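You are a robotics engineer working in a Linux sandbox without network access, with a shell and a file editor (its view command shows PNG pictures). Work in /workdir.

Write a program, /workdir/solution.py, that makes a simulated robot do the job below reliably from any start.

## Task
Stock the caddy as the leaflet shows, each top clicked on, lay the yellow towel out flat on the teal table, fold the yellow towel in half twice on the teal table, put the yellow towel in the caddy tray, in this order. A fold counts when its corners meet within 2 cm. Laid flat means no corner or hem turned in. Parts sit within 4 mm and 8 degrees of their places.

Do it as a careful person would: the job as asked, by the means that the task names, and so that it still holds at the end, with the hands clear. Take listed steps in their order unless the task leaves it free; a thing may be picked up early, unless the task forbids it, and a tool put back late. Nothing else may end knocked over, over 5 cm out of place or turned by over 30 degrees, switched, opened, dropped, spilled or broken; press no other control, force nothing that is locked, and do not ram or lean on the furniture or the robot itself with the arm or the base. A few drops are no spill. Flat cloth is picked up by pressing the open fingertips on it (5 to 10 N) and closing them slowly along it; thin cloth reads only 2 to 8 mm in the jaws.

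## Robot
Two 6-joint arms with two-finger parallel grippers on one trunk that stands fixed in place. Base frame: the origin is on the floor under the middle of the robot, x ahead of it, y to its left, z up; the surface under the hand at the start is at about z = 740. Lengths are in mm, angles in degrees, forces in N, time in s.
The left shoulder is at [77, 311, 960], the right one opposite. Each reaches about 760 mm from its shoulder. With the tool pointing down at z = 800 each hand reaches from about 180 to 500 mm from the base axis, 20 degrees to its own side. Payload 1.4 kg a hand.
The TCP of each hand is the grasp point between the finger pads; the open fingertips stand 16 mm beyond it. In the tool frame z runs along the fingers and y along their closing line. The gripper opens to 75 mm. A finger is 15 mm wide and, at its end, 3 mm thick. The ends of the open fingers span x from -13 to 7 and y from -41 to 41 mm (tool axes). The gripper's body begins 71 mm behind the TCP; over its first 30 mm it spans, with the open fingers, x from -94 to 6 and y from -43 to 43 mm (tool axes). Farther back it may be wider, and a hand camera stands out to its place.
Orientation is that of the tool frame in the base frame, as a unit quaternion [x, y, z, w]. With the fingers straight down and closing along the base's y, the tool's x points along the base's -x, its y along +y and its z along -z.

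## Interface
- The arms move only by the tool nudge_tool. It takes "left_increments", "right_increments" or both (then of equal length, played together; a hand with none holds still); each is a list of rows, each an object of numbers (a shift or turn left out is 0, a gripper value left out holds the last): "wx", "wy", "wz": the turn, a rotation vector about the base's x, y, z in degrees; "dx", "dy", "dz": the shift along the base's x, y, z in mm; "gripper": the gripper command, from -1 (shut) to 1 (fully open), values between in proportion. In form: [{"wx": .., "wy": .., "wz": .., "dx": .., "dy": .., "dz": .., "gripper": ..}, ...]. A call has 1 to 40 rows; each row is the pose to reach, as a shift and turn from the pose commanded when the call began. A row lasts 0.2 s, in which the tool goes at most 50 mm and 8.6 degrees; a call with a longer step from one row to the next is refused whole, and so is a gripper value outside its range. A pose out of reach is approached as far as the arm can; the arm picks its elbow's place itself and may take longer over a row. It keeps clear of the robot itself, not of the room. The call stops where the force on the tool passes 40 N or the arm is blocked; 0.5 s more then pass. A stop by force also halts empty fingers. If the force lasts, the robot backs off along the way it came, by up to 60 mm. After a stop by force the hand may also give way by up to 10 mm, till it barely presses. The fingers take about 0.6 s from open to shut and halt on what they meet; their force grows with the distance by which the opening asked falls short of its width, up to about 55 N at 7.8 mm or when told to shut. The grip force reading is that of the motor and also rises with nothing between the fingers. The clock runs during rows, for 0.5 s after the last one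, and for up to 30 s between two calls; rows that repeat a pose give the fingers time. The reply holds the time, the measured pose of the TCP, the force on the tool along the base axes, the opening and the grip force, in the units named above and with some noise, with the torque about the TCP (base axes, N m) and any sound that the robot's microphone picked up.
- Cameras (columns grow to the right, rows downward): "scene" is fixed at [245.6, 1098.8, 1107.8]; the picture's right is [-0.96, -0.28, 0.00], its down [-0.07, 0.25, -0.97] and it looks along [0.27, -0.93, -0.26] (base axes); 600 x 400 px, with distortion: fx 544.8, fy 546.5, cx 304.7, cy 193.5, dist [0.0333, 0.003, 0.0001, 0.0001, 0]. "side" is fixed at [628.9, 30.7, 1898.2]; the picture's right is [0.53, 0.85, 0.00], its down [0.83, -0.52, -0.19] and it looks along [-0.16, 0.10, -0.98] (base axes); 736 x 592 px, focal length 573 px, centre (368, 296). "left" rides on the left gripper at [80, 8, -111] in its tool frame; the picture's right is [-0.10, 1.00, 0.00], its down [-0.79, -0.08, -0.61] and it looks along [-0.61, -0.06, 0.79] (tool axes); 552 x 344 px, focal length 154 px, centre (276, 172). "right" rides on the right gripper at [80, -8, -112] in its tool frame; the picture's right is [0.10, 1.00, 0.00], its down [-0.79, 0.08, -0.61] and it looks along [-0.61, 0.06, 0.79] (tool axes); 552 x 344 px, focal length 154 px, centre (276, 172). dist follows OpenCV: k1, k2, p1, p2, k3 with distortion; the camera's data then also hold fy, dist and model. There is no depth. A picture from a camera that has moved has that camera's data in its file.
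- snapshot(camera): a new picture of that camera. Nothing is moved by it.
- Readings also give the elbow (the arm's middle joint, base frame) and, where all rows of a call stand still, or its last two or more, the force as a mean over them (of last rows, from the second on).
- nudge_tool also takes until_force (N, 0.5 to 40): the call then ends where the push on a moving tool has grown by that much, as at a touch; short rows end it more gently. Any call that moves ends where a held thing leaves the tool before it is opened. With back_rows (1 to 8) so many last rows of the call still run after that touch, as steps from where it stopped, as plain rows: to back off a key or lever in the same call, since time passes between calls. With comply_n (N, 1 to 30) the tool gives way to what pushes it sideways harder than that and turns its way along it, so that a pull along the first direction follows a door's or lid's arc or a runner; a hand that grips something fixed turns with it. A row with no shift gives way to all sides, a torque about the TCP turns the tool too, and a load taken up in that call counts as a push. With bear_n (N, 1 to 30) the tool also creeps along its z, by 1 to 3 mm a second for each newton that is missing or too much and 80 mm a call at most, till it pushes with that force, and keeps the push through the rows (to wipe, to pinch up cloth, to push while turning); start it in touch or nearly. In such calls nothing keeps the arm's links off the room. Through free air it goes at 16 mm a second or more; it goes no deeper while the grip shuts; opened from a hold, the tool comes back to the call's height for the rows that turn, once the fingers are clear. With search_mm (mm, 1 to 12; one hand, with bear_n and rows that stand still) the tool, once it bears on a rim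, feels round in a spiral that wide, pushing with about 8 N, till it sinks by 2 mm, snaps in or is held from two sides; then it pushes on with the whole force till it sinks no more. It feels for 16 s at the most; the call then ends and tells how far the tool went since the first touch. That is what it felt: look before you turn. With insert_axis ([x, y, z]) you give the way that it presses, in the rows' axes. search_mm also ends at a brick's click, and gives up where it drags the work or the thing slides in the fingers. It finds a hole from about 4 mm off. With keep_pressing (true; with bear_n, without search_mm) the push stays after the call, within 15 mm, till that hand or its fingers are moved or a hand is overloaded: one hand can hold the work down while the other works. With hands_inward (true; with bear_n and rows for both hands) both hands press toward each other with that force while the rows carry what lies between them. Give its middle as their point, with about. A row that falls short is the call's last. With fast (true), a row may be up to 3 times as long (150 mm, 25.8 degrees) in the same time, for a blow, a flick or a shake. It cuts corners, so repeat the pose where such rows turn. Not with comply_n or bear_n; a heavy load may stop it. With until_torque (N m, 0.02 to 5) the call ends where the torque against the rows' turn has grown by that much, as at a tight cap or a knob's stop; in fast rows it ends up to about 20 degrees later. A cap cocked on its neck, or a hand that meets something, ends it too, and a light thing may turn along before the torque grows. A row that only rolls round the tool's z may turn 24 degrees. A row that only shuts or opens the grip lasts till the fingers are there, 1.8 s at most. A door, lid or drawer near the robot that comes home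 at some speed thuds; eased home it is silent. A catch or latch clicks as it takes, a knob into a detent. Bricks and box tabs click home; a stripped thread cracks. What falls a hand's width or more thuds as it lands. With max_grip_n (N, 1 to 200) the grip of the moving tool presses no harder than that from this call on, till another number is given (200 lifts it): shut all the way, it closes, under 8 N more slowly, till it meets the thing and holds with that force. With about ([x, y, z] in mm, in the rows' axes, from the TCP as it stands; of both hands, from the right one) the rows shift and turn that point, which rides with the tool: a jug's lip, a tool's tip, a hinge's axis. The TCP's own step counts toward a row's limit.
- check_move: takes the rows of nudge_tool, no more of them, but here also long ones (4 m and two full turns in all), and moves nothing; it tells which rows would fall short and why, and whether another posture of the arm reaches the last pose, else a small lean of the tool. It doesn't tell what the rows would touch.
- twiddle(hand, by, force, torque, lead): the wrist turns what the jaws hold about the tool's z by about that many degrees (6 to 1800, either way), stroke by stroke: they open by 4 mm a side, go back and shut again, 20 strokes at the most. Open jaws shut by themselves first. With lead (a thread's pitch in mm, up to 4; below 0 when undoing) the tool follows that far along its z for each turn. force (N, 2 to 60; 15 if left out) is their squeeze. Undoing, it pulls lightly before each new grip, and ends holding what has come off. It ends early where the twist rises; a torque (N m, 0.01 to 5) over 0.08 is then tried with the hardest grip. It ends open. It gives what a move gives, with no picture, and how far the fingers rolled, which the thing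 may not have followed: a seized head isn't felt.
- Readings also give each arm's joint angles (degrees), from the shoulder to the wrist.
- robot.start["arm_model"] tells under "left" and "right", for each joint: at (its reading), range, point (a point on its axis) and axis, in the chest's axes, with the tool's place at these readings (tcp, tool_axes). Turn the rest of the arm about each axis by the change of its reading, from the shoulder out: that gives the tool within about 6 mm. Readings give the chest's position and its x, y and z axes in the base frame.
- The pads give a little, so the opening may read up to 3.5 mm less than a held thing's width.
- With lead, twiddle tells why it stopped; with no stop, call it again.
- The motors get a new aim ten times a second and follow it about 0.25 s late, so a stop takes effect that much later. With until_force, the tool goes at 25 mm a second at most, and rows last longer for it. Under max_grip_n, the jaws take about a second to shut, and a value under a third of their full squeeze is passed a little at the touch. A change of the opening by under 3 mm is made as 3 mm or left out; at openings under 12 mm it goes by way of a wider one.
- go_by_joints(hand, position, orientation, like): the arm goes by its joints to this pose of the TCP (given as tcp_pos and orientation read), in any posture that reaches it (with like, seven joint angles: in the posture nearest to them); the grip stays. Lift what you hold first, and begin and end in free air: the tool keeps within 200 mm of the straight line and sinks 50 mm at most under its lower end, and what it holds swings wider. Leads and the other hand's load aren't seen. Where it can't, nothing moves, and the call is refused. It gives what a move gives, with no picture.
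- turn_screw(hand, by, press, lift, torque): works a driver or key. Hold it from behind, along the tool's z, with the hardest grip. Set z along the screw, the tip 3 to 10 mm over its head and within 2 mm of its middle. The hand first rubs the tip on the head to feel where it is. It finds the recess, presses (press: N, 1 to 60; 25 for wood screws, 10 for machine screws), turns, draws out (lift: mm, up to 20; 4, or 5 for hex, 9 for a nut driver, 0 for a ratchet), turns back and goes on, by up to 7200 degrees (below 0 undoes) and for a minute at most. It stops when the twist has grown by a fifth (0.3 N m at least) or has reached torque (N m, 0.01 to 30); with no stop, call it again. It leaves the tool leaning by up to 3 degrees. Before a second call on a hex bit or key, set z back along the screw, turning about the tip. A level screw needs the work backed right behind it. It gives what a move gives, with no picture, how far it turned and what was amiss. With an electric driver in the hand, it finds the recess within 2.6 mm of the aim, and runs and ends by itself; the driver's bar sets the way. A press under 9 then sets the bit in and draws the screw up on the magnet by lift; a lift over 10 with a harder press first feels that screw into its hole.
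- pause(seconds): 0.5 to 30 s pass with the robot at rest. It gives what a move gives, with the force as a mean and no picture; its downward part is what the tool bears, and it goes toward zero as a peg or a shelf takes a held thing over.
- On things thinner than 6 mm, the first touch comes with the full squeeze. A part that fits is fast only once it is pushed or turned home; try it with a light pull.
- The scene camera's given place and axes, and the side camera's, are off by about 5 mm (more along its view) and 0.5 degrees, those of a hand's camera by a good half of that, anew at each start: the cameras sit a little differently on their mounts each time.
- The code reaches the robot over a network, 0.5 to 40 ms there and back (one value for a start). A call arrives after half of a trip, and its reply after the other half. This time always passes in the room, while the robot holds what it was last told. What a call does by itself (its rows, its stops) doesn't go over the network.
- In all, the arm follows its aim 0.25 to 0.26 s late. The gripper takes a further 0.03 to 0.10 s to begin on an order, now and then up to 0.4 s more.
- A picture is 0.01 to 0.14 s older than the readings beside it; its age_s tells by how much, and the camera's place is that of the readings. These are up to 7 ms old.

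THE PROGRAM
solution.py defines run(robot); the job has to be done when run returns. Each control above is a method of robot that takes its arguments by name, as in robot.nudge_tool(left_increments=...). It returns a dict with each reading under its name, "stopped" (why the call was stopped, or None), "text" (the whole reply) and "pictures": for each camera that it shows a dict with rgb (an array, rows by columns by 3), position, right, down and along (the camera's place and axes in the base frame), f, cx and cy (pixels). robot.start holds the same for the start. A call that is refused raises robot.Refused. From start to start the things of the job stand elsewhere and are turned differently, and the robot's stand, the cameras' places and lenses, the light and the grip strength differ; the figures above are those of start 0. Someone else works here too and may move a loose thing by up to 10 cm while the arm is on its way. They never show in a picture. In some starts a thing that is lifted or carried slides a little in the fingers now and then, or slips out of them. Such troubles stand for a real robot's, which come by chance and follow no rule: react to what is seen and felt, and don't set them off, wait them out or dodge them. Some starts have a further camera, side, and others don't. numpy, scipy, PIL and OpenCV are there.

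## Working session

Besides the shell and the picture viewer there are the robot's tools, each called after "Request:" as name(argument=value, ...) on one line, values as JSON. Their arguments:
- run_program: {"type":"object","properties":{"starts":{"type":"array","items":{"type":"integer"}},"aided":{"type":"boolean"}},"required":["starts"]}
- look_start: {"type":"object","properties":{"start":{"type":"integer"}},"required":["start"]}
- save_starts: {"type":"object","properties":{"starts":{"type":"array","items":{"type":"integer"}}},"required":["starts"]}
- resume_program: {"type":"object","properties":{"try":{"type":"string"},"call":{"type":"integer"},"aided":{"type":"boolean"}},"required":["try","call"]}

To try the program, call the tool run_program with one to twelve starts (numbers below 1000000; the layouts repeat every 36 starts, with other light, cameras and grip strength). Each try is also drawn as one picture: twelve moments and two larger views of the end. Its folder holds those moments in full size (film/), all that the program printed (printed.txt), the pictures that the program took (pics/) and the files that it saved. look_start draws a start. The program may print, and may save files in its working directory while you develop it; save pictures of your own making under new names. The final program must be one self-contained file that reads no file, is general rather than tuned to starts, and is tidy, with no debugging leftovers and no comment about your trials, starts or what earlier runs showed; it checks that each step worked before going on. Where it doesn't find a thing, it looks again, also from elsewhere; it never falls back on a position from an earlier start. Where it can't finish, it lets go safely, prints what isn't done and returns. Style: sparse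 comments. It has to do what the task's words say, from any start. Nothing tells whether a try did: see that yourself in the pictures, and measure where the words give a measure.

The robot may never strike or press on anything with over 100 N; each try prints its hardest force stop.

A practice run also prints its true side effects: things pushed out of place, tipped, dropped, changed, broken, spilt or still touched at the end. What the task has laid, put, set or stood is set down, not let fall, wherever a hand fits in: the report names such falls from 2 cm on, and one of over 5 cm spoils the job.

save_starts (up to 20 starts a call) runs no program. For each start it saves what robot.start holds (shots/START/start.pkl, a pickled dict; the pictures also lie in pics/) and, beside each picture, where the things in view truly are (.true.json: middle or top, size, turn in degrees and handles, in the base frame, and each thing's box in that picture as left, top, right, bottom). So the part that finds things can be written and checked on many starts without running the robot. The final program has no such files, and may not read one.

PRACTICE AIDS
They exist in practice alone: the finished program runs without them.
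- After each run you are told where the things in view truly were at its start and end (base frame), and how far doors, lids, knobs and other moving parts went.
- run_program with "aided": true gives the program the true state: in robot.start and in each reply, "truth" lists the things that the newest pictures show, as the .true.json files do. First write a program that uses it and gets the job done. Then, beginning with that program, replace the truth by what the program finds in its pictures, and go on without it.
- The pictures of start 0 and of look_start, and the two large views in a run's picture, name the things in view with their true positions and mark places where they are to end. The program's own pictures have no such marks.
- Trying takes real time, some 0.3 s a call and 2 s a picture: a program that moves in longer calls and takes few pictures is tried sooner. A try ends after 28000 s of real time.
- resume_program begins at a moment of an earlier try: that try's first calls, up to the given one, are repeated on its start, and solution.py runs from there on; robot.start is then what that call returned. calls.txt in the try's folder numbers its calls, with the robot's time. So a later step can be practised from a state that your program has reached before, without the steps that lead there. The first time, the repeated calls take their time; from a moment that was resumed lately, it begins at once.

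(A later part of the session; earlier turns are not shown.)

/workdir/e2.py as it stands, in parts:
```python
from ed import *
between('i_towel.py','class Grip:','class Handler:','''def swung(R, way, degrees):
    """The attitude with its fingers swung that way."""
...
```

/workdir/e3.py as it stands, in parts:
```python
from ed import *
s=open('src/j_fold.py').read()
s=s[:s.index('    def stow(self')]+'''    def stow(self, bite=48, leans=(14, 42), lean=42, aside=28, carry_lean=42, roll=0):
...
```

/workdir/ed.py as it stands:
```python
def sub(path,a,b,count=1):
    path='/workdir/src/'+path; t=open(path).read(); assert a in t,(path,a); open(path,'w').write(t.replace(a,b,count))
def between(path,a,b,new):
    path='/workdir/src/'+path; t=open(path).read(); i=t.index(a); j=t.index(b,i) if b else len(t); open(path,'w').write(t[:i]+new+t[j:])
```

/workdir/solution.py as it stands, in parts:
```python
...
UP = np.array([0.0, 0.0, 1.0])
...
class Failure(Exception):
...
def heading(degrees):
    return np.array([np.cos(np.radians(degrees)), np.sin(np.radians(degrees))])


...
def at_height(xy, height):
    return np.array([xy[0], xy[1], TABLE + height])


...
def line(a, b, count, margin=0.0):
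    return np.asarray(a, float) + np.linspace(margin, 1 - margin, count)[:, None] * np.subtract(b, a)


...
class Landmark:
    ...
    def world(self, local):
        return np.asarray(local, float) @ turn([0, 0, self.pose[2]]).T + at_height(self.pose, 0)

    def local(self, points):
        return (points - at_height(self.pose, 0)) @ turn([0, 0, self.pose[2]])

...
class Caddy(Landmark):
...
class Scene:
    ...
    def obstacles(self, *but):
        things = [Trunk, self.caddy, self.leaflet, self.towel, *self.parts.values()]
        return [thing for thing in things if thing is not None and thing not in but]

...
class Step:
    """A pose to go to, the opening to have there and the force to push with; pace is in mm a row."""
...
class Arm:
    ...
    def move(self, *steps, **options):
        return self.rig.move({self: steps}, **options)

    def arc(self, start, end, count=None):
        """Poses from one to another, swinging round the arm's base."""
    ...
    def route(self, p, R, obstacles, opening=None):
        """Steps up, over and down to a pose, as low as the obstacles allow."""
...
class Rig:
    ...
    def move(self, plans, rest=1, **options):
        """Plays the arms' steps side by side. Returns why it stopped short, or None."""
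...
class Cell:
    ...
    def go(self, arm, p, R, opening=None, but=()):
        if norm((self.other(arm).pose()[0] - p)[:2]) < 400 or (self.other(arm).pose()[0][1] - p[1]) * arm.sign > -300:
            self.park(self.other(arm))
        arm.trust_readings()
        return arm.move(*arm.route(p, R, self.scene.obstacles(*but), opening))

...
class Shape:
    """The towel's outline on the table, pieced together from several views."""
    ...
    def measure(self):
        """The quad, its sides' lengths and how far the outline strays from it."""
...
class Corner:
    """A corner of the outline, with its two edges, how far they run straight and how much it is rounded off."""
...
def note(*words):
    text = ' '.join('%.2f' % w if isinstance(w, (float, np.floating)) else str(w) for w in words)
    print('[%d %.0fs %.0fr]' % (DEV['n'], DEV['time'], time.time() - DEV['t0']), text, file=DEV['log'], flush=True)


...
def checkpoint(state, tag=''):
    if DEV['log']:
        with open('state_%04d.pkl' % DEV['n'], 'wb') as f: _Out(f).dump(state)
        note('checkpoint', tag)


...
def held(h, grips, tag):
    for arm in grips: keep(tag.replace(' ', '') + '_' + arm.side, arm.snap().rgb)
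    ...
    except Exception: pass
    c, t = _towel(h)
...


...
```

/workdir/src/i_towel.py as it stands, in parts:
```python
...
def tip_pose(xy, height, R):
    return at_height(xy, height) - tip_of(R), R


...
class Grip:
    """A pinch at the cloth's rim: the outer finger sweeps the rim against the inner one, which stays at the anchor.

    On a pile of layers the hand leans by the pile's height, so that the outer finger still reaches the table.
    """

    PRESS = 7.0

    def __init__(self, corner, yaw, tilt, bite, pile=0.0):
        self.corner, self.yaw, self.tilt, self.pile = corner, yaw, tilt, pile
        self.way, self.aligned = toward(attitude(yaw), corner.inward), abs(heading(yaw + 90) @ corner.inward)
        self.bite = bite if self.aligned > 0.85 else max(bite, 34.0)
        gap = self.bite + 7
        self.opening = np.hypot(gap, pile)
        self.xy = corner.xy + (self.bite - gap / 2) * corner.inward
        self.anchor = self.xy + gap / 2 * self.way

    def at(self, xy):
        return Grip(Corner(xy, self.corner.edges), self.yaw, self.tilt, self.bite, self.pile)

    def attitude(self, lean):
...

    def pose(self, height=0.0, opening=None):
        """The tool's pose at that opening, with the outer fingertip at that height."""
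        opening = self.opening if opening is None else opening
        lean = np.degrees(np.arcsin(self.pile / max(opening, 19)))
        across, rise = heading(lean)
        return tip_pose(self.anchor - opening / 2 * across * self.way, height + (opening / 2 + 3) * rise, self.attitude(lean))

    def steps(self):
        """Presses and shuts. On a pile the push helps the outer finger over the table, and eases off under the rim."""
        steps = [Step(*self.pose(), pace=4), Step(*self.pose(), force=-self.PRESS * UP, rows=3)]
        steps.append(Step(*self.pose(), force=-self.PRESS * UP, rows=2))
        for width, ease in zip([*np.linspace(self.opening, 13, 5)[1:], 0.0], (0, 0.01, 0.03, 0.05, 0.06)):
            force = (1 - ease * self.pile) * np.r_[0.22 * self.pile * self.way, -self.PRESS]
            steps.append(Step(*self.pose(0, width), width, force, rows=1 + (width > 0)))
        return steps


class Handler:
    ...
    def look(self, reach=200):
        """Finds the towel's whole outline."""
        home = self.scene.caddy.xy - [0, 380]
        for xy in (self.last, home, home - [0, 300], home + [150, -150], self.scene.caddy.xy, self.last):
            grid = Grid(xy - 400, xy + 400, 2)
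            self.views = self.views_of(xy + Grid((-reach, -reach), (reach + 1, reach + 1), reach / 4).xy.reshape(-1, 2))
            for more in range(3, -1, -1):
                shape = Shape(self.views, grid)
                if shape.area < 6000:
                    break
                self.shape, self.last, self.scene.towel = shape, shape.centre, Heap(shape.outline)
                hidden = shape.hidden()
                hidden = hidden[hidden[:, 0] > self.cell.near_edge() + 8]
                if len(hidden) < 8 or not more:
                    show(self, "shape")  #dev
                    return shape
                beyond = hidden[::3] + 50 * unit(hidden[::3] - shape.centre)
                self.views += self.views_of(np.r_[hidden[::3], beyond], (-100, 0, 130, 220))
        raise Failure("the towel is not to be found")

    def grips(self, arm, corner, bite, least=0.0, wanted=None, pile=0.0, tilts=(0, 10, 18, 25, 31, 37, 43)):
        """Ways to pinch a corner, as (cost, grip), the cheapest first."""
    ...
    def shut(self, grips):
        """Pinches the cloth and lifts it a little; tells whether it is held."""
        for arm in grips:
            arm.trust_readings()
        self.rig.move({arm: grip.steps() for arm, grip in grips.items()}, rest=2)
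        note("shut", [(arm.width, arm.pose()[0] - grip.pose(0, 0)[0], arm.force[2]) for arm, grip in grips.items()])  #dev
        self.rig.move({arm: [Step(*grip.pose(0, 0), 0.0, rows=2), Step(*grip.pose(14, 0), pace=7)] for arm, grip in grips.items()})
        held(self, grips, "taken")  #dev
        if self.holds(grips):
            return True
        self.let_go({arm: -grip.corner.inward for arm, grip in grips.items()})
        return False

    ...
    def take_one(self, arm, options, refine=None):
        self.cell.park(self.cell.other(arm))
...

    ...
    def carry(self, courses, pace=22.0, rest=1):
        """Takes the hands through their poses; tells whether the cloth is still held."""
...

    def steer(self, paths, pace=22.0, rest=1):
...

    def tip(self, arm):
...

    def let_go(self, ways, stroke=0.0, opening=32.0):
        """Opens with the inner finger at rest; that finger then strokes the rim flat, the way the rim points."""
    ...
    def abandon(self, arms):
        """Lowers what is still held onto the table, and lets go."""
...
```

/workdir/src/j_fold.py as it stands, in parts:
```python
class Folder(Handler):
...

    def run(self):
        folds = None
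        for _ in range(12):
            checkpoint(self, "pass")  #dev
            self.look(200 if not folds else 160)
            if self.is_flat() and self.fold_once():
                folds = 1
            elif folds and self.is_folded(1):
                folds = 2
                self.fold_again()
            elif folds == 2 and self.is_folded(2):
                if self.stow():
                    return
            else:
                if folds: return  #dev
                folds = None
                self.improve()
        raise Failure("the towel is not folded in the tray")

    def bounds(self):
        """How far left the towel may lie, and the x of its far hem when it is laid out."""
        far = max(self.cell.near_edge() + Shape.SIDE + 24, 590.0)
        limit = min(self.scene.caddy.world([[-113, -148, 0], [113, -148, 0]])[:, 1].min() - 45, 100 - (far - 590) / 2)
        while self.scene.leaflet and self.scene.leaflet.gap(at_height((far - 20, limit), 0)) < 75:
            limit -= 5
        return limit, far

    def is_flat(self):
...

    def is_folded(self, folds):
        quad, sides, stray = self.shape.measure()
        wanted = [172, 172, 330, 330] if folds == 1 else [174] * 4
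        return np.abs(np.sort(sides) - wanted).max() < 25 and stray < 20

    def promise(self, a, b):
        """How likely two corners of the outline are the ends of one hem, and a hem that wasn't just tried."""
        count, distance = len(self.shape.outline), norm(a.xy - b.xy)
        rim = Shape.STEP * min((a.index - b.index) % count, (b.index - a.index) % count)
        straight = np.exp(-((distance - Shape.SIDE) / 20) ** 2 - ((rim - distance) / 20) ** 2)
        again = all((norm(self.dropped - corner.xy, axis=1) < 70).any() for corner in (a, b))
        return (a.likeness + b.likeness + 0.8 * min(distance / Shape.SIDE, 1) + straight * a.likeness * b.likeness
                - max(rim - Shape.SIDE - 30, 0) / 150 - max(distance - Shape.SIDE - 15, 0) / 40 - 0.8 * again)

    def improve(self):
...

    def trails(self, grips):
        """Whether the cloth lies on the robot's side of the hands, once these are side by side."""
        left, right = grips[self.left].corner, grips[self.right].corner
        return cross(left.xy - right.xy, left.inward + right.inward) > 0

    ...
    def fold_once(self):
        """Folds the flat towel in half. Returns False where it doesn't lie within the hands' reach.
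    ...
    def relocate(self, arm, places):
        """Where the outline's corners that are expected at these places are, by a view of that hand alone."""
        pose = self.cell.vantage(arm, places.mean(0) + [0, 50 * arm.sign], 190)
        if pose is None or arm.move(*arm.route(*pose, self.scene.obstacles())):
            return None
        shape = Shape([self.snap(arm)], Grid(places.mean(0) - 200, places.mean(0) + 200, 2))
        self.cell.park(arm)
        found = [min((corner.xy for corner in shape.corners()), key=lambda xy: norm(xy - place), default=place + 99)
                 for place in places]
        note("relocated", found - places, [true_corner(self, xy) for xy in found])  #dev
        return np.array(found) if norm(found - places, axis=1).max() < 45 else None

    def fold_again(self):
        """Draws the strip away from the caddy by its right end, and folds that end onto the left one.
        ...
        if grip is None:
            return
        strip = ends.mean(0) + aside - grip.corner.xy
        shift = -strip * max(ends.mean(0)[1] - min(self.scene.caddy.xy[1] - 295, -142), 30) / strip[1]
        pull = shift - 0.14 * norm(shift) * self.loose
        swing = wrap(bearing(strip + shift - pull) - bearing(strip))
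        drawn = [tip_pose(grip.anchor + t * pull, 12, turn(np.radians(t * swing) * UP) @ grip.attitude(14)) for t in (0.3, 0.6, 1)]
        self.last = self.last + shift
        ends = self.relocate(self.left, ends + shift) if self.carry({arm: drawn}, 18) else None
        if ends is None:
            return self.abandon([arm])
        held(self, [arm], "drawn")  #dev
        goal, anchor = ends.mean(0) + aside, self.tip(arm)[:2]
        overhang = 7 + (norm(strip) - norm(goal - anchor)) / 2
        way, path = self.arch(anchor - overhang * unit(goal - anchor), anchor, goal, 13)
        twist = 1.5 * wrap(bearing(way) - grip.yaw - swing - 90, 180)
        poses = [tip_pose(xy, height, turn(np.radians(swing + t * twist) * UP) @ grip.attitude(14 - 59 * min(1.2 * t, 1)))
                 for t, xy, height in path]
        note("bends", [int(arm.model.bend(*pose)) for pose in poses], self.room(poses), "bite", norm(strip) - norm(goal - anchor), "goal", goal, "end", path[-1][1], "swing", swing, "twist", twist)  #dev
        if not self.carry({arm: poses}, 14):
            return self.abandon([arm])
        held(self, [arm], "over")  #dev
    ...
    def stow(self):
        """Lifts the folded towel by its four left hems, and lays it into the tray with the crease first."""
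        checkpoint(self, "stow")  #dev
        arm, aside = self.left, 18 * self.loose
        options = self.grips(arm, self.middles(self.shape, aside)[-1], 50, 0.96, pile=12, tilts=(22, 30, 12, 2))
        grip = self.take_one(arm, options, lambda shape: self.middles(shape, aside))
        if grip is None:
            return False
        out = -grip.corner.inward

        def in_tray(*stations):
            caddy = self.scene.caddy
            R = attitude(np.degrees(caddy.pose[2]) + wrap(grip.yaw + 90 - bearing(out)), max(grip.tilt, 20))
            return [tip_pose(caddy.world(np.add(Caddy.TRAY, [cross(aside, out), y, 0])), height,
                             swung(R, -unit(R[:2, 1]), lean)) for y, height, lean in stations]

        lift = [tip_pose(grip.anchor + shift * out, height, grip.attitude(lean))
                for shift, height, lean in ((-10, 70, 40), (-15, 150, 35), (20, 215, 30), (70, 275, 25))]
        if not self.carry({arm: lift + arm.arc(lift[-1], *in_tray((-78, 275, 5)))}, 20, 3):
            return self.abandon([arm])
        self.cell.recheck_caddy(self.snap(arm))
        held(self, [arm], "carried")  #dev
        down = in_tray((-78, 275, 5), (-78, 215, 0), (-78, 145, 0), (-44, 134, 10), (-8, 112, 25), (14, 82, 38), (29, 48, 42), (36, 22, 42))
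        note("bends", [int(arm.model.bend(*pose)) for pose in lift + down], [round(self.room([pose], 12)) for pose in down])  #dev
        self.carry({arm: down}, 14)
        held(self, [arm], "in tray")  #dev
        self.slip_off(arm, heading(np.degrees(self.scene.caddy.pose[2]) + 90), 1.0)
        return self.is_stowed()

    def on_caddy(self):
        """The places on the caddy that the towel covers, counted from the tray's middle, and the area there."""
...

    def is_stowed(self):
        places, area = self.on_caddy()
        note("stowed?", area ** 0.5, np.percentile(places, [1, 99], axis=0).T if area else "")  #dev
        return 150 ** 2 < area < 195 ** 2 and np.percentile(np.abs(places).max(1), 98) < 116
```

```bash
cd /workdir; python3 - <<'E'
from ed import *
between('j_fold.py','    def run(self):','    def bounds','''    def run(self):
        folds, tries = 0, 0
        for count in range(24):
            if count > 11: break  #dev
            checkpoint(self, "pass")  #dev
            self.look(160 if folds else 200)
            tries += 1
            if self.is_flat() and self.fold_once():
                folds, tries = 1, 0
            elif folds and tries < 4 and self.is_folded(1):
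                folds = 2
                self.fold_again()
            elif folds == 2 and tries < 6 and self.is_folded(2):
                if self.stow() and self.is_stowed():
                    return
            else:
                folds = 0
                if not (self.is_folded(1, 45) or self.is_folded(2, 45)) or not self.peel():
                    self.improve()
        raise Failure("the towel would not come out right")

''')
between('j_fold.py','    def is_folded(','    def promise','''    def is_folded(self, folds, within=22):
        quad, sides, stray = self.shape.measure()
        wanted = [170, 170, 330, 330] if folds == 1 else [172] * 4
        note("folded?", folds, sides, stray) if within < 30 else None  #dev
        return np.abs(np.sort(sides) - wanted).max() < within and stray < 0.8 * within

''')
sub('j_fold.py','''    def trails(self, grips):''','''    def peel(self):
        """Opens a folded towel: skims it lower and lower till the uppermost corner is caught, and hangs it by that."""
        corner = max(self.shape.quad(), key=lambda corner: corner.xy @ (self.loose + [0, 0.5]))
        options = self.grips(self.right, corner, 40, 0.6)
        for level in (22, 16, 9, 5)[2 * (self.shape.area > 0.4 * Shape.SIDE ** 2):]:
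            note("peel", level)  #dev
            grip = self.take_one(self.right, [(cost, grip.at(corner.xy, level)) for cost, grip in options[:1]])
            if grip:
                self.spill(self.right, grip)
                return True
        return False

    def spill(self, arm, grip):
        """Lifts the towel with one hand till it hangs free, and trails it down onto the table."""
        limit, far = self.bounds()
        start, end = np.array([(far - 280, limit - 140), (far - 50, limit - 140)])
        places = [(grip.xy, 200), (grip.xy, 350), (grip.xy, 460), (start, 460), (start, 350)]
        places += [(xy, height) for xy, height in zip(line(start, end, 5)[1:], (260, 170, 80, 8))]
        if self.steer({arm: [(xy, height, grip.yaw) for xy, height in places]}):
            self.let_go({arm: heading(0)}, 15)
        else:
            self.abandon([arm])
        self.last = (start + end) / 2

    def trails(self, grips):''')
sub('j_fold.py','''        if pose is None or arm.move(*arm.route(*pose, self.scene.obstacles())):
            return None
        shape''','''        if pose is None or arm.move(*arm.route(*pose, self.scene.obstacles())):
            return places
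        shape''')
sub('j_fold.py','.max() < 45 else None','.max() < 45 else places')
sub('j_fold.py','''        ends = self.relocate(self.left, ends + shift) if self.carry({arm: drawn}, 18) else None
        if ends is None:
            return self.abandon([arm])
        held(self, [arm], "drawn")  #dev
        goal, anchor = ends.mean(0) + aside, self.tip(arm)[:2]
''','''        if not self.carry({arm: drawn}, 18):
            return self.abandon([arm])
        goal, anchor = self.relocate(self.left, ends + shift).mean(0) + aside, self.tip(arm)[:2]
        held(self, [arm], "drawn")  #dev
''')
sub('j_fold.py','''        return self.is_stowed()

    def on_caddy''','''        return True

    def on_caddy''')
between('j_fold.py','    def is_stowed',None,'''    def is_stowed(self):
        """Whether the towel lies folded in the tray. Where it lies there otherwise, it is taken out again."""
        for _ in range(3):
            places, area = self.on_caddy()
            aside = np.abs(places).max(1, initial=0)
            note("stowed?", area ** 0.5, np.percentile(places, [1, 99], axis=0).T if area else "")  #dev
            if 150 ** 2 < area < 198 ** 2 and np.mean(aside < 116) > 0.97:
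                return True
            if np.sum(aside < 65) < 100:
                break
            xy = self.scene.caddy.world(np.r_[np.median(places[aside < 65], axis=0), 0] + Caddy.TRAY)[:2]
            grip = Grip(Corner(xy + [0, 20], (heading(-45), heading(-135))), 0, 20, 45)
            if not self.cell.go(self.left, *grip.pose(70), grip.opening) and self.shut({self.left: grip}):
                self.spill(self.left, grip)
                break
        return False
''')
sub('j_fold.py','''        if not self.carry({arm: lift + arm.arc(lift[-1], *in_tray((-78, 275, 5)))}, 20, 3):
            return self.abandon([arm])
''','''        if not self.carry({arm: lift + arm.arc(lift[-1], *in_tray((-78, 275, 5)))}, 20, 3):
            self.abandon([arm])
            return True
''')
sub('j_fold.py','''lays it into the tray with the crease first."""''','''lays it into the tray with the crease first.

        Returns whether it was lifted.
        """''')
# skim level
sub('i_towel.py','def __init__(self, corner, yaw, tilt, bite, pile=0.0):\n        self.corner, self.yaw, self.tilt, self.pile = corner, yaw, tilt, pile',
 'def __init__(self, corner, yaw, tilt, bite, pile=0.0, level=0.0):\n        self.corner, self.yaw, self.tilt, self.pile, self.level = corner, yaw, tilt, pile, level')
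sub('i_towel.py','''    def at(self, xy):
        return Grip(Corner(xy, self.corner.edges), self.yaw, self.tilt, self.bite, self.pile)
''','''    def at(self, xy, level=None):
        return Grip(Corner(xy, self.corner.edges), self.yaw, self.tilt, self.bite, self.pile, level or self.level)
''')
sub('i_towel.py','''        return tip_pose(self.anchor - opening / 2 * across * self.way, height + (opening / 2 + 3) * rise, self.attitude(lean))
''','''        height += self.level + (opening / 2 + 3) * rise
        return tip_pose(self.anchor - opening / 2 * across * self.way, height, self.attitude(lean))
''')
between('i_towel.py','        steps = [Step(*self.pose(), pace=4)','        return steps','''        push = np.r_[0.22 * self.pile * self.way, -self.PRESS] * (self.level == 0)
        steps = [Step(*self.pose(), pace=4), Step(*self.pose(), force=push * UP, rows=3), Step(*self.pose(), force=push * UP, rows=2)]
        for width, ease in zip([*np.linspace(self.opening, 13, 5)[1:], 0.0], (0, 0.01, 0.03, 0.05, 0.06)):
            steps.append(Step(*self.pose(0, width), width, (1 - ease * self.pile) * push, rows=1 + (width > 0)))
''')
sub('i_towel.py','''so that the outer finger still reaches the table.
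''','''so that the outer finger still reaches the table.
    At a level over the table it doesn't press, and takes only what lies higher.
''')
# the caddy is not the towel
sub('i_towel.py','''                if shape.area < 6000:
                    break''','''                if shape.area < 6000 or self.scene.caddy.local(at_height(shape.centre, 0))[1] > -Caddy.HALF[1]:
                    break''')
sub('i_towel.py','(self.last, home, home - [0, 300], home + [150, -150], self.scene.caddy.xy, self.last)','(self.last, home, home - [0, 300], home + [150, -150], self.last)')
E
python3 build.py; python3 -c "import solution"; python3 -m pyflakes solution.py 2>&1 | head
```

```text
python3.13: No module named pyflakes
```

```bash
cd /workdir && ls && wc -l src/*.py && ls runs | tail -20
```

```text
__pycache__
build.py
cache
calib.pkl
common.py
crops.py
dev.py
dump.py
e1.py
e2.py
e3.py
ed.py
geo.py
kin.py
last.sh
layout.txt
mock.py
off.py
pics
pics.py
plot.py
rp.py
runs
rv.py
samples.py
sheet.py
sheet2.py
shots
solution.py
src
src_v008
src_v011
src_v013
start0
surveys.py
t1.py
t10.py
t11.py
t12.py
t13.py
t14.py
t15.py
t16.py
t17.py
t18.py
t19.py
t2.py
t20.py
t21.py
t22.py
t23.py
t24.py
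t25.py
t26.py
t27.py
t28.py
t29.py
t3.py
t30.py
t31.py
t32.py
t33.py
t34.py
t35.py
t36.py
t37.py
t38.py
t39.py
t4.py
t40.py
t41.py
t42.py
t43.py
t44.py
t45.py
t46.py
t47.py
t48.py
t49.py
t5.py
t6.py
t7.py
t8.py
t9.py
tail_fold.py
tail_pinch.py
tail_ring.py
tail_stow.py
tail_survey.py
tail_x.py
tv.py
v
vis0.py
   214 src/a_base.py
   238 src/b_view.py
   280 src/c_scene.py
   224 src/d_parts.py
   209 src/e_motion.py
   200 src/f_look.py
   286 src/g_stock.py
   132 src/h_shape.py
   277 src/i_towel.py
   339 src/j_fold.py
    15 src/y_main.py
   131 src/z_dev.py
  2545 total
013_start18
013_start2
013_start22
013_start27
013_start3
013_start4
013_start5
013_start6
014_start1
015_start18
016_start1
017_start1
018_start1
019_start1
020_start1
021_start1
022_start18
023_start18
024_start18
025_start18
```

```bash
cd /workdir && cat src/i_towel.py
```

```text
def tip_of(R):
    """The way from the TCP to the lowest part of the fingertips."""
    x = np.clip(-1.5 - 40 * R[2, 0], -8, 5)
    return np.r_[(R @ [x, 0, TIP])[:2], min((R @ [edge, 0, TIP])[2] for edge in (-8, 5))]


def tip_pose(xy, height, R):
    return at_height(xy, height) - tip_of(R), R


def toward(R, way):
    """The jaws' closing line on the table, in the sense of that way, and shortened where it runs across it."""
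    closing = unit(R[:2, 1])
    return closing * np.clip(2 * closing @ way, -1, 1)


class Grip:
    """A pinch at the cloth's rim: the outer finger sweeps the rim against the inner one, which stays at the anchor.

    On a pile of layers the hand leans by the pile's height, so that the outer finger still reaches the table.
    At a level over the table it doesn't press, and takes only what lies higher.
    """

    PRESS = 7.0

    def __init__(self, corner, yaw, tilt, bite, pile=0.0, level=0.0):
        self.corner, self.yaw, self.tilt, self.pile, self.level = corner, yaw, tilt, pile, level
        self.way, self.aligned = toward(attitude(yaw), corner.inward), abs(heading(yaw + 90) @ corner.inward)
        self.bite = bite if self.aligned > 0.85 else max(bite, 34.0)
        gap = self.bite + 7
        self.opening = np.hypot(gap, pile)
        self.xy = corner.xy + (self.bite - gap / 2) * corner.inward
        self.anchor = self.xy + gap / 2 * self.way

    def at(self, xy, level=None):
        return Grip(Corner(xy, self.corner.edges), self.yaw, self.tilt, self.bite, self.pile, level or self.level)

    def attitude(self, lean):
        return swung(attitude(self.yaw, self.tilt), unit(self.way), lean)

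    def pose(self, height=0.0, opening=None):
        """The tool's pose at that opening, with the outer fingertip at that height."""
        opening = self.opening if opening is None else opening
        lean = np.degrees(np.arcsin(self.pile / max(opening, 19)))
        across, rise = heading(lean)
        height += self.level + (opening / 2 + 3) * rise
        return tip_pose(self.anchor - opening / 2 * across * self.way, height, self.attitude(lean))

    def steps(self):
        """Presses and shuts. On a pile the push helps the outer finger over the table, and eases off under the rim."""
        push = np.r_[0.22 * self.pile * self.way, -self.PRESS] * (self.level == 0)
        steps = [Step(*self.pose(), pace=4), Step(*self.pose(), force=push * UP, rows=3), Step(*self.pose(), force=push * UP, rows=2)]
        for width, ease in zip([*np.linspace(self.opening, 13, 5)[1:], 0.0], (0, 0.01, 0.03, 0.05, 0.06)):
            steps.append(Step(*self.pose(0, width), width, (1 - ease * self.pile) * push, rows=1 + (width > 0)))
        return steps


class Handler:
    """Looks at the towel, pinches it, carries it and lets it go."""

    def __init__(self, cell):
        self.cell, self.scene, self.rig = cell, cell.scene, cell.rig
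        self.left, self.right = cell.arms
        self.shape, self.views = None, []
        self.last = self.scene.towel.corners.mean(0) if self.scene.towel else self.scene.caddy.xy - [0, 500]

    def outlook(self, arm, points, known, sides, other):
        """The free pose from which the camera shows most of what isn't known of the points, and what it adds."""
        (shift, axes), options = arm.model.eye(), []
        for dx, dy, height in itertools.product((-240, -170, -100, -30), sides, (200, 270)):
            spot = np.maximum(points[:, :2].mean(0) + [dx, dy * arm.sign], [215, -700])
            for turned, tilt in itertools.product(range(-90, 91, 30), (-18, 0, 18, 36)):
                p, R = at_height(spot, height), attitude(arm.radial(spot) + turned, tilt)
                rays = points - p - R @ shift
                u, v, depth = (rays @ R @ axes).T
                sight = (abs(u) < 1.65 * depth) & (abs(v) < depth) & ((abs(u) > 0.75 * depth) | (v < -0.22 * depth))
                gain = sight * ~Trunk.hides(p + R @ shift, rays) * sharpness(rays) ** 2
                options.append((np.exp(-4 * (known + gain)).mean() + abs(turned) / 3000, p, R, gain))
        for _, p, R, gain in sorted(options, key=lambda option: option[0])[:200]:
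            if (arm.model.reaches(p, R, 50) and clearance([(p, R)], OPEN, self.scene.obstacles()) > 25
                    and all(apart(arm.model.body(p, R), body) > 50 for body in other)):
                return (p, R), gain
        return None, 0.0

    def views_of(self, xy, sides=(130, 220)):
        """New views of these places on the table, by both hands where they can."""
        points, goals, known = np.c_[xy, np.full(len(xy), TABLE)], {}, 0.0
        first = self.cell.nearest_arm(xy.mean(0))
        for arm in (first, self.cell.other(first)):
            goal, gain = self.outlook(arm, points, known, sides, [hand.model.body(*goals[hand]) for hand in goals])
            known = known + gain
            if goal:
                goals[arm] = goal
            else:
                self.cell.park(arm)
        if goals:
            self.cell.go_together(goals)
        return [self.snap(arm) for arm in goals]

    def snap(self, arm):
        view = arm.snap()
        self.scene.register(view)
        return view

    def look(self, reach=200):
        """Finds the towel's whole outline."""
        home = self.scene.caddy.xy - [0, 380]
        for xy in (self.last, home, home - [0, 300], home + [150, -150], self.last):
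            grid = Grid(xy - 400, xy + 400, 2)
            self.views = self.views_of(xy + Grid((-reach, -reach), (reach + 1, reach + 1), reach / 4).xy.reshape(-1, 2))
            for more in range(3, -1, -1):
                shape = Shape(self.views, grid)
                if shape.area < 6000 or self.scene.caddy.local(at_height(shape.centre, 0))[1] > -Caddy.HALF[1]:
                    break
                self.shape, self.last, self.scene.towel = shape, shape.centre, Heap(shape.outline)
                hidden = shape.hidden()
                hidden = hidden[hidden[:, 0] > self.cell.near_edge() + 8]
                if len(hidden) < 8 or not more:
                    show(self, "shape")  #dev
                    return shape
                beyond = hidden[::3] + 50 * unit(hidden[::3] - shape.centre)
                self.views += self.views_of(np.r_[hidden[::3], beyond], (-100, 0, 130, 220))
        raise Failure("the towel is not to be found")

    def grips(self, arm, corner, bite, least=0.0, wanted=None, pile=0.0, tilts=(0, 10, 18, 25, 31, 37, 43)):
        """Ways to pinch a corner, as (cost, grip), the cheapest first."""
        radial, found = arm.radial(corner.xy), []
        obstacles = self.scene.obstacles(self.scene.towel)
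        if corner.xy[0] < self.cell.near_edge() + 6:
            return []
        for yaw in bearing(corner.inward) + np.arange(0, 360, 15):
            turned, options = wrap(yaw - radial), []
            for tilt in tilts if abs(turned) < 100 and Grip(corner, yaw, 0, bite).aligned >= least else ():
                grip = Grip(corner, radial + turned, tilt, bite, pile)
                bend = arm.model.bend(*grip.pose())
                room = bend > 24 and min(clearance([grip.pose()], grip.opening, obstacles), clearance(
                    [arm.model.command(*grip.pose(), -grip.PRESS * UP)], grip.opening, [Trunk], table=False) - 7)
                if room > 5:
                    options.append((0.4 * abs(tilt - tilts[0]) + 0.8 * max(52 - bend, 0) + 0.3 * max(25 - room, 0), grip))
                    if bend > 52:
                        break
            if options:
                cost, grip = min(options, key=lambda option: option[0])
                twist = 0 if wanted is None else max(abs(wrap(yaw - wanted)) - 55, 0) / 4
                found.append((cost + abs(turned) / 25 + 25 * max(0.93 - grip.aligned, 0) + twist, grip))
        return sorted(found, key=lambda item: item[0])

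    def pair(self, corners, wanted):
        """The best grips of both hands on two corners, and their cost."""
        options = [[(cost, grip, np.vstack([arm.model.body(*grip.pose(height, 0)) for height in (0, 70)]))
                    for cost, grip in self.grips(arm, corner, corner.bite, 0.8 * (corner.angle > 125), wanted)]
                   for arm, corner in zip(self.cell.arms, corners)]
        for left, right in sorted(itertools.product(*options), key=lambda two: two[0][0] + two[1][0]):
            if apart(left[2], right[2]) > 50:
                return left[0] + right[0], {self.left: left[1], self.right: right[1]}
        return np.inf, None

    def approach(self, grips, refine=None):
        """Brings the open fingers over the grips and looks again. Returns the grips as they are then, or None."""
        goals = {arm: arm.raised(*grip.pose(), TABLE + 100, 0) for arm, grip in grips.items()}
        if None in goals.values() or self.cell.go_together(goals):
            return None
        views = [self.snap(arm) for arm in grips]
        if not all(self.shape.agrees(view, grip.xy) for view, grip in zip(views, grips.values())):
            return None
        shape = Shape(self.views + views, self.shape.grid)
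        corners = refine(shape) if refine else shape.corners(165)
        for arm, grip in grips.items():
            nearest = min(corners, key=lambda corner: norm(corner.xy - grip.corner.xy), default=grip.corner)
            note("take", arm.side, "yaw", int(grip.yaw), "tilt", grip.tilt, "al", grip.aligned, "bite", grip.bite, grip.corner.xy, "moved", nearest.xy - grip.corner.xy, "angle", int(nearest.angle), true_corner(self, nearest.xy))  #dev
            grips[arm] = grip.at(nearest.xy) if norm(nearest.xy - grip.corner.xy) < 25 else grip
            arm.trust_readings()
        self.rig.move({arm: [Step(*goals[arm], grip.opening), Step(*grip.pose(14 + grip.pile), pace=14)]
                       for arm, grip in grips.items()})
        return grips

    def shut(self, grips):
        """Pinches the cloth and lifts it a little; tells whether it is held."""
        for arm in grips:
            arm.trust_readings()
        self.rig.move({arm: grip.steps() for arm, grip in grips.items()}, rest=2)
        note("shut", [(arm.width, arm.pose()[0] - grip.pose(0, 0)[0], arm.force[2]) for arm, grip in grips.items()])  #dev
        self.rig.move({arm: [Step(*grip.pose(0, 0), 0.0, rows=2), Step(*grip.pose(14, 0), pace=7)] for arm, grip in grips.items()})
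        held(self, grips, "taken")  #dev
        if self.holds(grips):
            return True
        self.let_go({arm: -grip.corner.inward for arm, grip in grips.items()})
        return False

    def take(self, grips, refine=None):
        """Returns the grips as they were made, or None with the hands empty."""
        grips = self.approach(grips, refine)
        return grips if grips and self.shut(grips) else None

    def take_one(self, arm, options, refine=None):
        self.cell.park(self.cell.other(arm))
        grips = options and self.take({arm: options[0][1]}, refine)
        return grips[arm] if grips else None

    @staticmethod
    def holds(arms):
        return all(arm.width > 0.8 for arm in arms)

    def posture(self, arm, xy, height, yaw, least=0):
        """The most upright pose that has the fingertips there without stretching the arm."""
        radial, options = arm.radial(xy), []
        upright = attitude(radial + np.clip(wrap(yaw - radial), -104, 104))
        for swing in range(least, int(min(47 + height / 6, 85)), 3):
            pose = tip_pose(xy, height, arm.swung(upright, xy, swing))
            options.append((min(arm.model.bend(*pose), 48), swing, pose))
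            if options[-1][0] == 48:
                break
        note("UNREACHED", arm.side, xy, height) if max(option[0] for option in options) < 20 else None  #dev
        return max(options, key=lambda option: option[:2])[2]

    def room(self, poses, opening=34.0):
        return clearance(poses, opening, self.scene.obstacles(self.scene.towel))

    def course(self, arm, places):
        """Poses through (xy, height, yaw) places, with the hand turned aside where it would come near something."""
        options = []
        for aside in (0, 25, -25, 50, -50):
            poses = [self.posture(arm, xy, height, yaw + aside * min(2.5 * (k + 1) / len(places), 1))
                     for k, (xy, height, yaw) in enumerate(places)]
            options.append((self.room(poses) - abs(aside) / 10, poses))
            if self.room(poses) > 20:
                break
        note("course", arm.side, [round(option[0]) for option in options]) if len(options) > 1 else None  #dev
        return max(options, key=lambda option: option[0])[1]

    def carry(self, courses, pace=22.0, rest=1):
        """Takes the hands through their poses; tells whether the cloth is still held."""
        stopped = self.rig.move({arm: [Step(*pose, pace=pace) for pose in poses] for arm, poses in courses.items()}, rest)
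        return self.holds(courses) and not stopped

    def steer(self, paths, pace=22.0, rest=1):
        return self.carry({arm: self.course(arm, places) for arm, places in paths.items()}, pace, rest)

    def tip(self, arm):
        p, R = arm.pose()
        return p + tip_of(R)

    def let_go(self, ways, stroke=0.0, opening=32.0):
        """Opens with the inner finger at rest; that finger then strokes the rim flat, the way the rim points."""
        plans = {}
        for arm, way in ways.items():
            p, R = arm.pose()
            arm.trust_readings()
            opened = p + np.r_[(opening - arm.width) / 2 * toward(R, way), 1 + opening / 2 * abs(R[2, 1])]
            end = opened + np.r_[stroke * way, 0]
            plans[arm] = [Step(opened, R, opening), Step(opened, R), Step(end, R, pace=6), Step(end + 22 * UP, R, pace=8),
                          Step(*(arm.raised(end, R, end[2] + 70, 0) or (end + 40 * UP, R)), pace=20)]
        self.rig.move(plans, rest=0)

    def slip_off(self, arm, way, slope=0.35, opening=40.0):
        """Lets go with a leaning hand: the upper finger opens, and the lower one is drawn out that way."""
        p, R = arm.pose()
        arm.trust_readings()
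        opened = p + (opening - arm.width) / 2 * R[:, 1] * np.sign(R[2, 1])
        out = opened + 32 * np.r_[way, slope]
        arm.move(Step(opened, R, opening, rows=3), Step(opened, R), Step(out, R, pace=6), Step(out + 60 * UP, R, pace=15), rest=0)

    def abandon(self, arms):
        """Lowers what is still held onto the table, and lets go."""
        note("ABANDON", [(arm.side, arm.width) for arm in arms])  #dev
        for arm in [arm for arm in arms if self.holds([arm])]:
            tip, yaw = self.tip(arm), bearing(arm.pose()[1][:, 1]) - 90
            xy = np.array([max(tip[0], self.cell.near_edge() + 150), min(tip[1], self.scene.caddy.xy[1] - 280)])
            self.cell.park(self.cell.other(arm)) if not self.holds([self.cell.other(arm)]) else None
            self.steer({arm: [(xy, max(tip[2] - TABLE, 30), yaw), (xy + [60, 0], 25, yaw)]})
            self.let_go({arm: heading(0)})
            self.last = xy
        shut = {arm: heading(0) for arm in arms if arm.asked < 20}
        if shut:
            self.let_go(shut)
```

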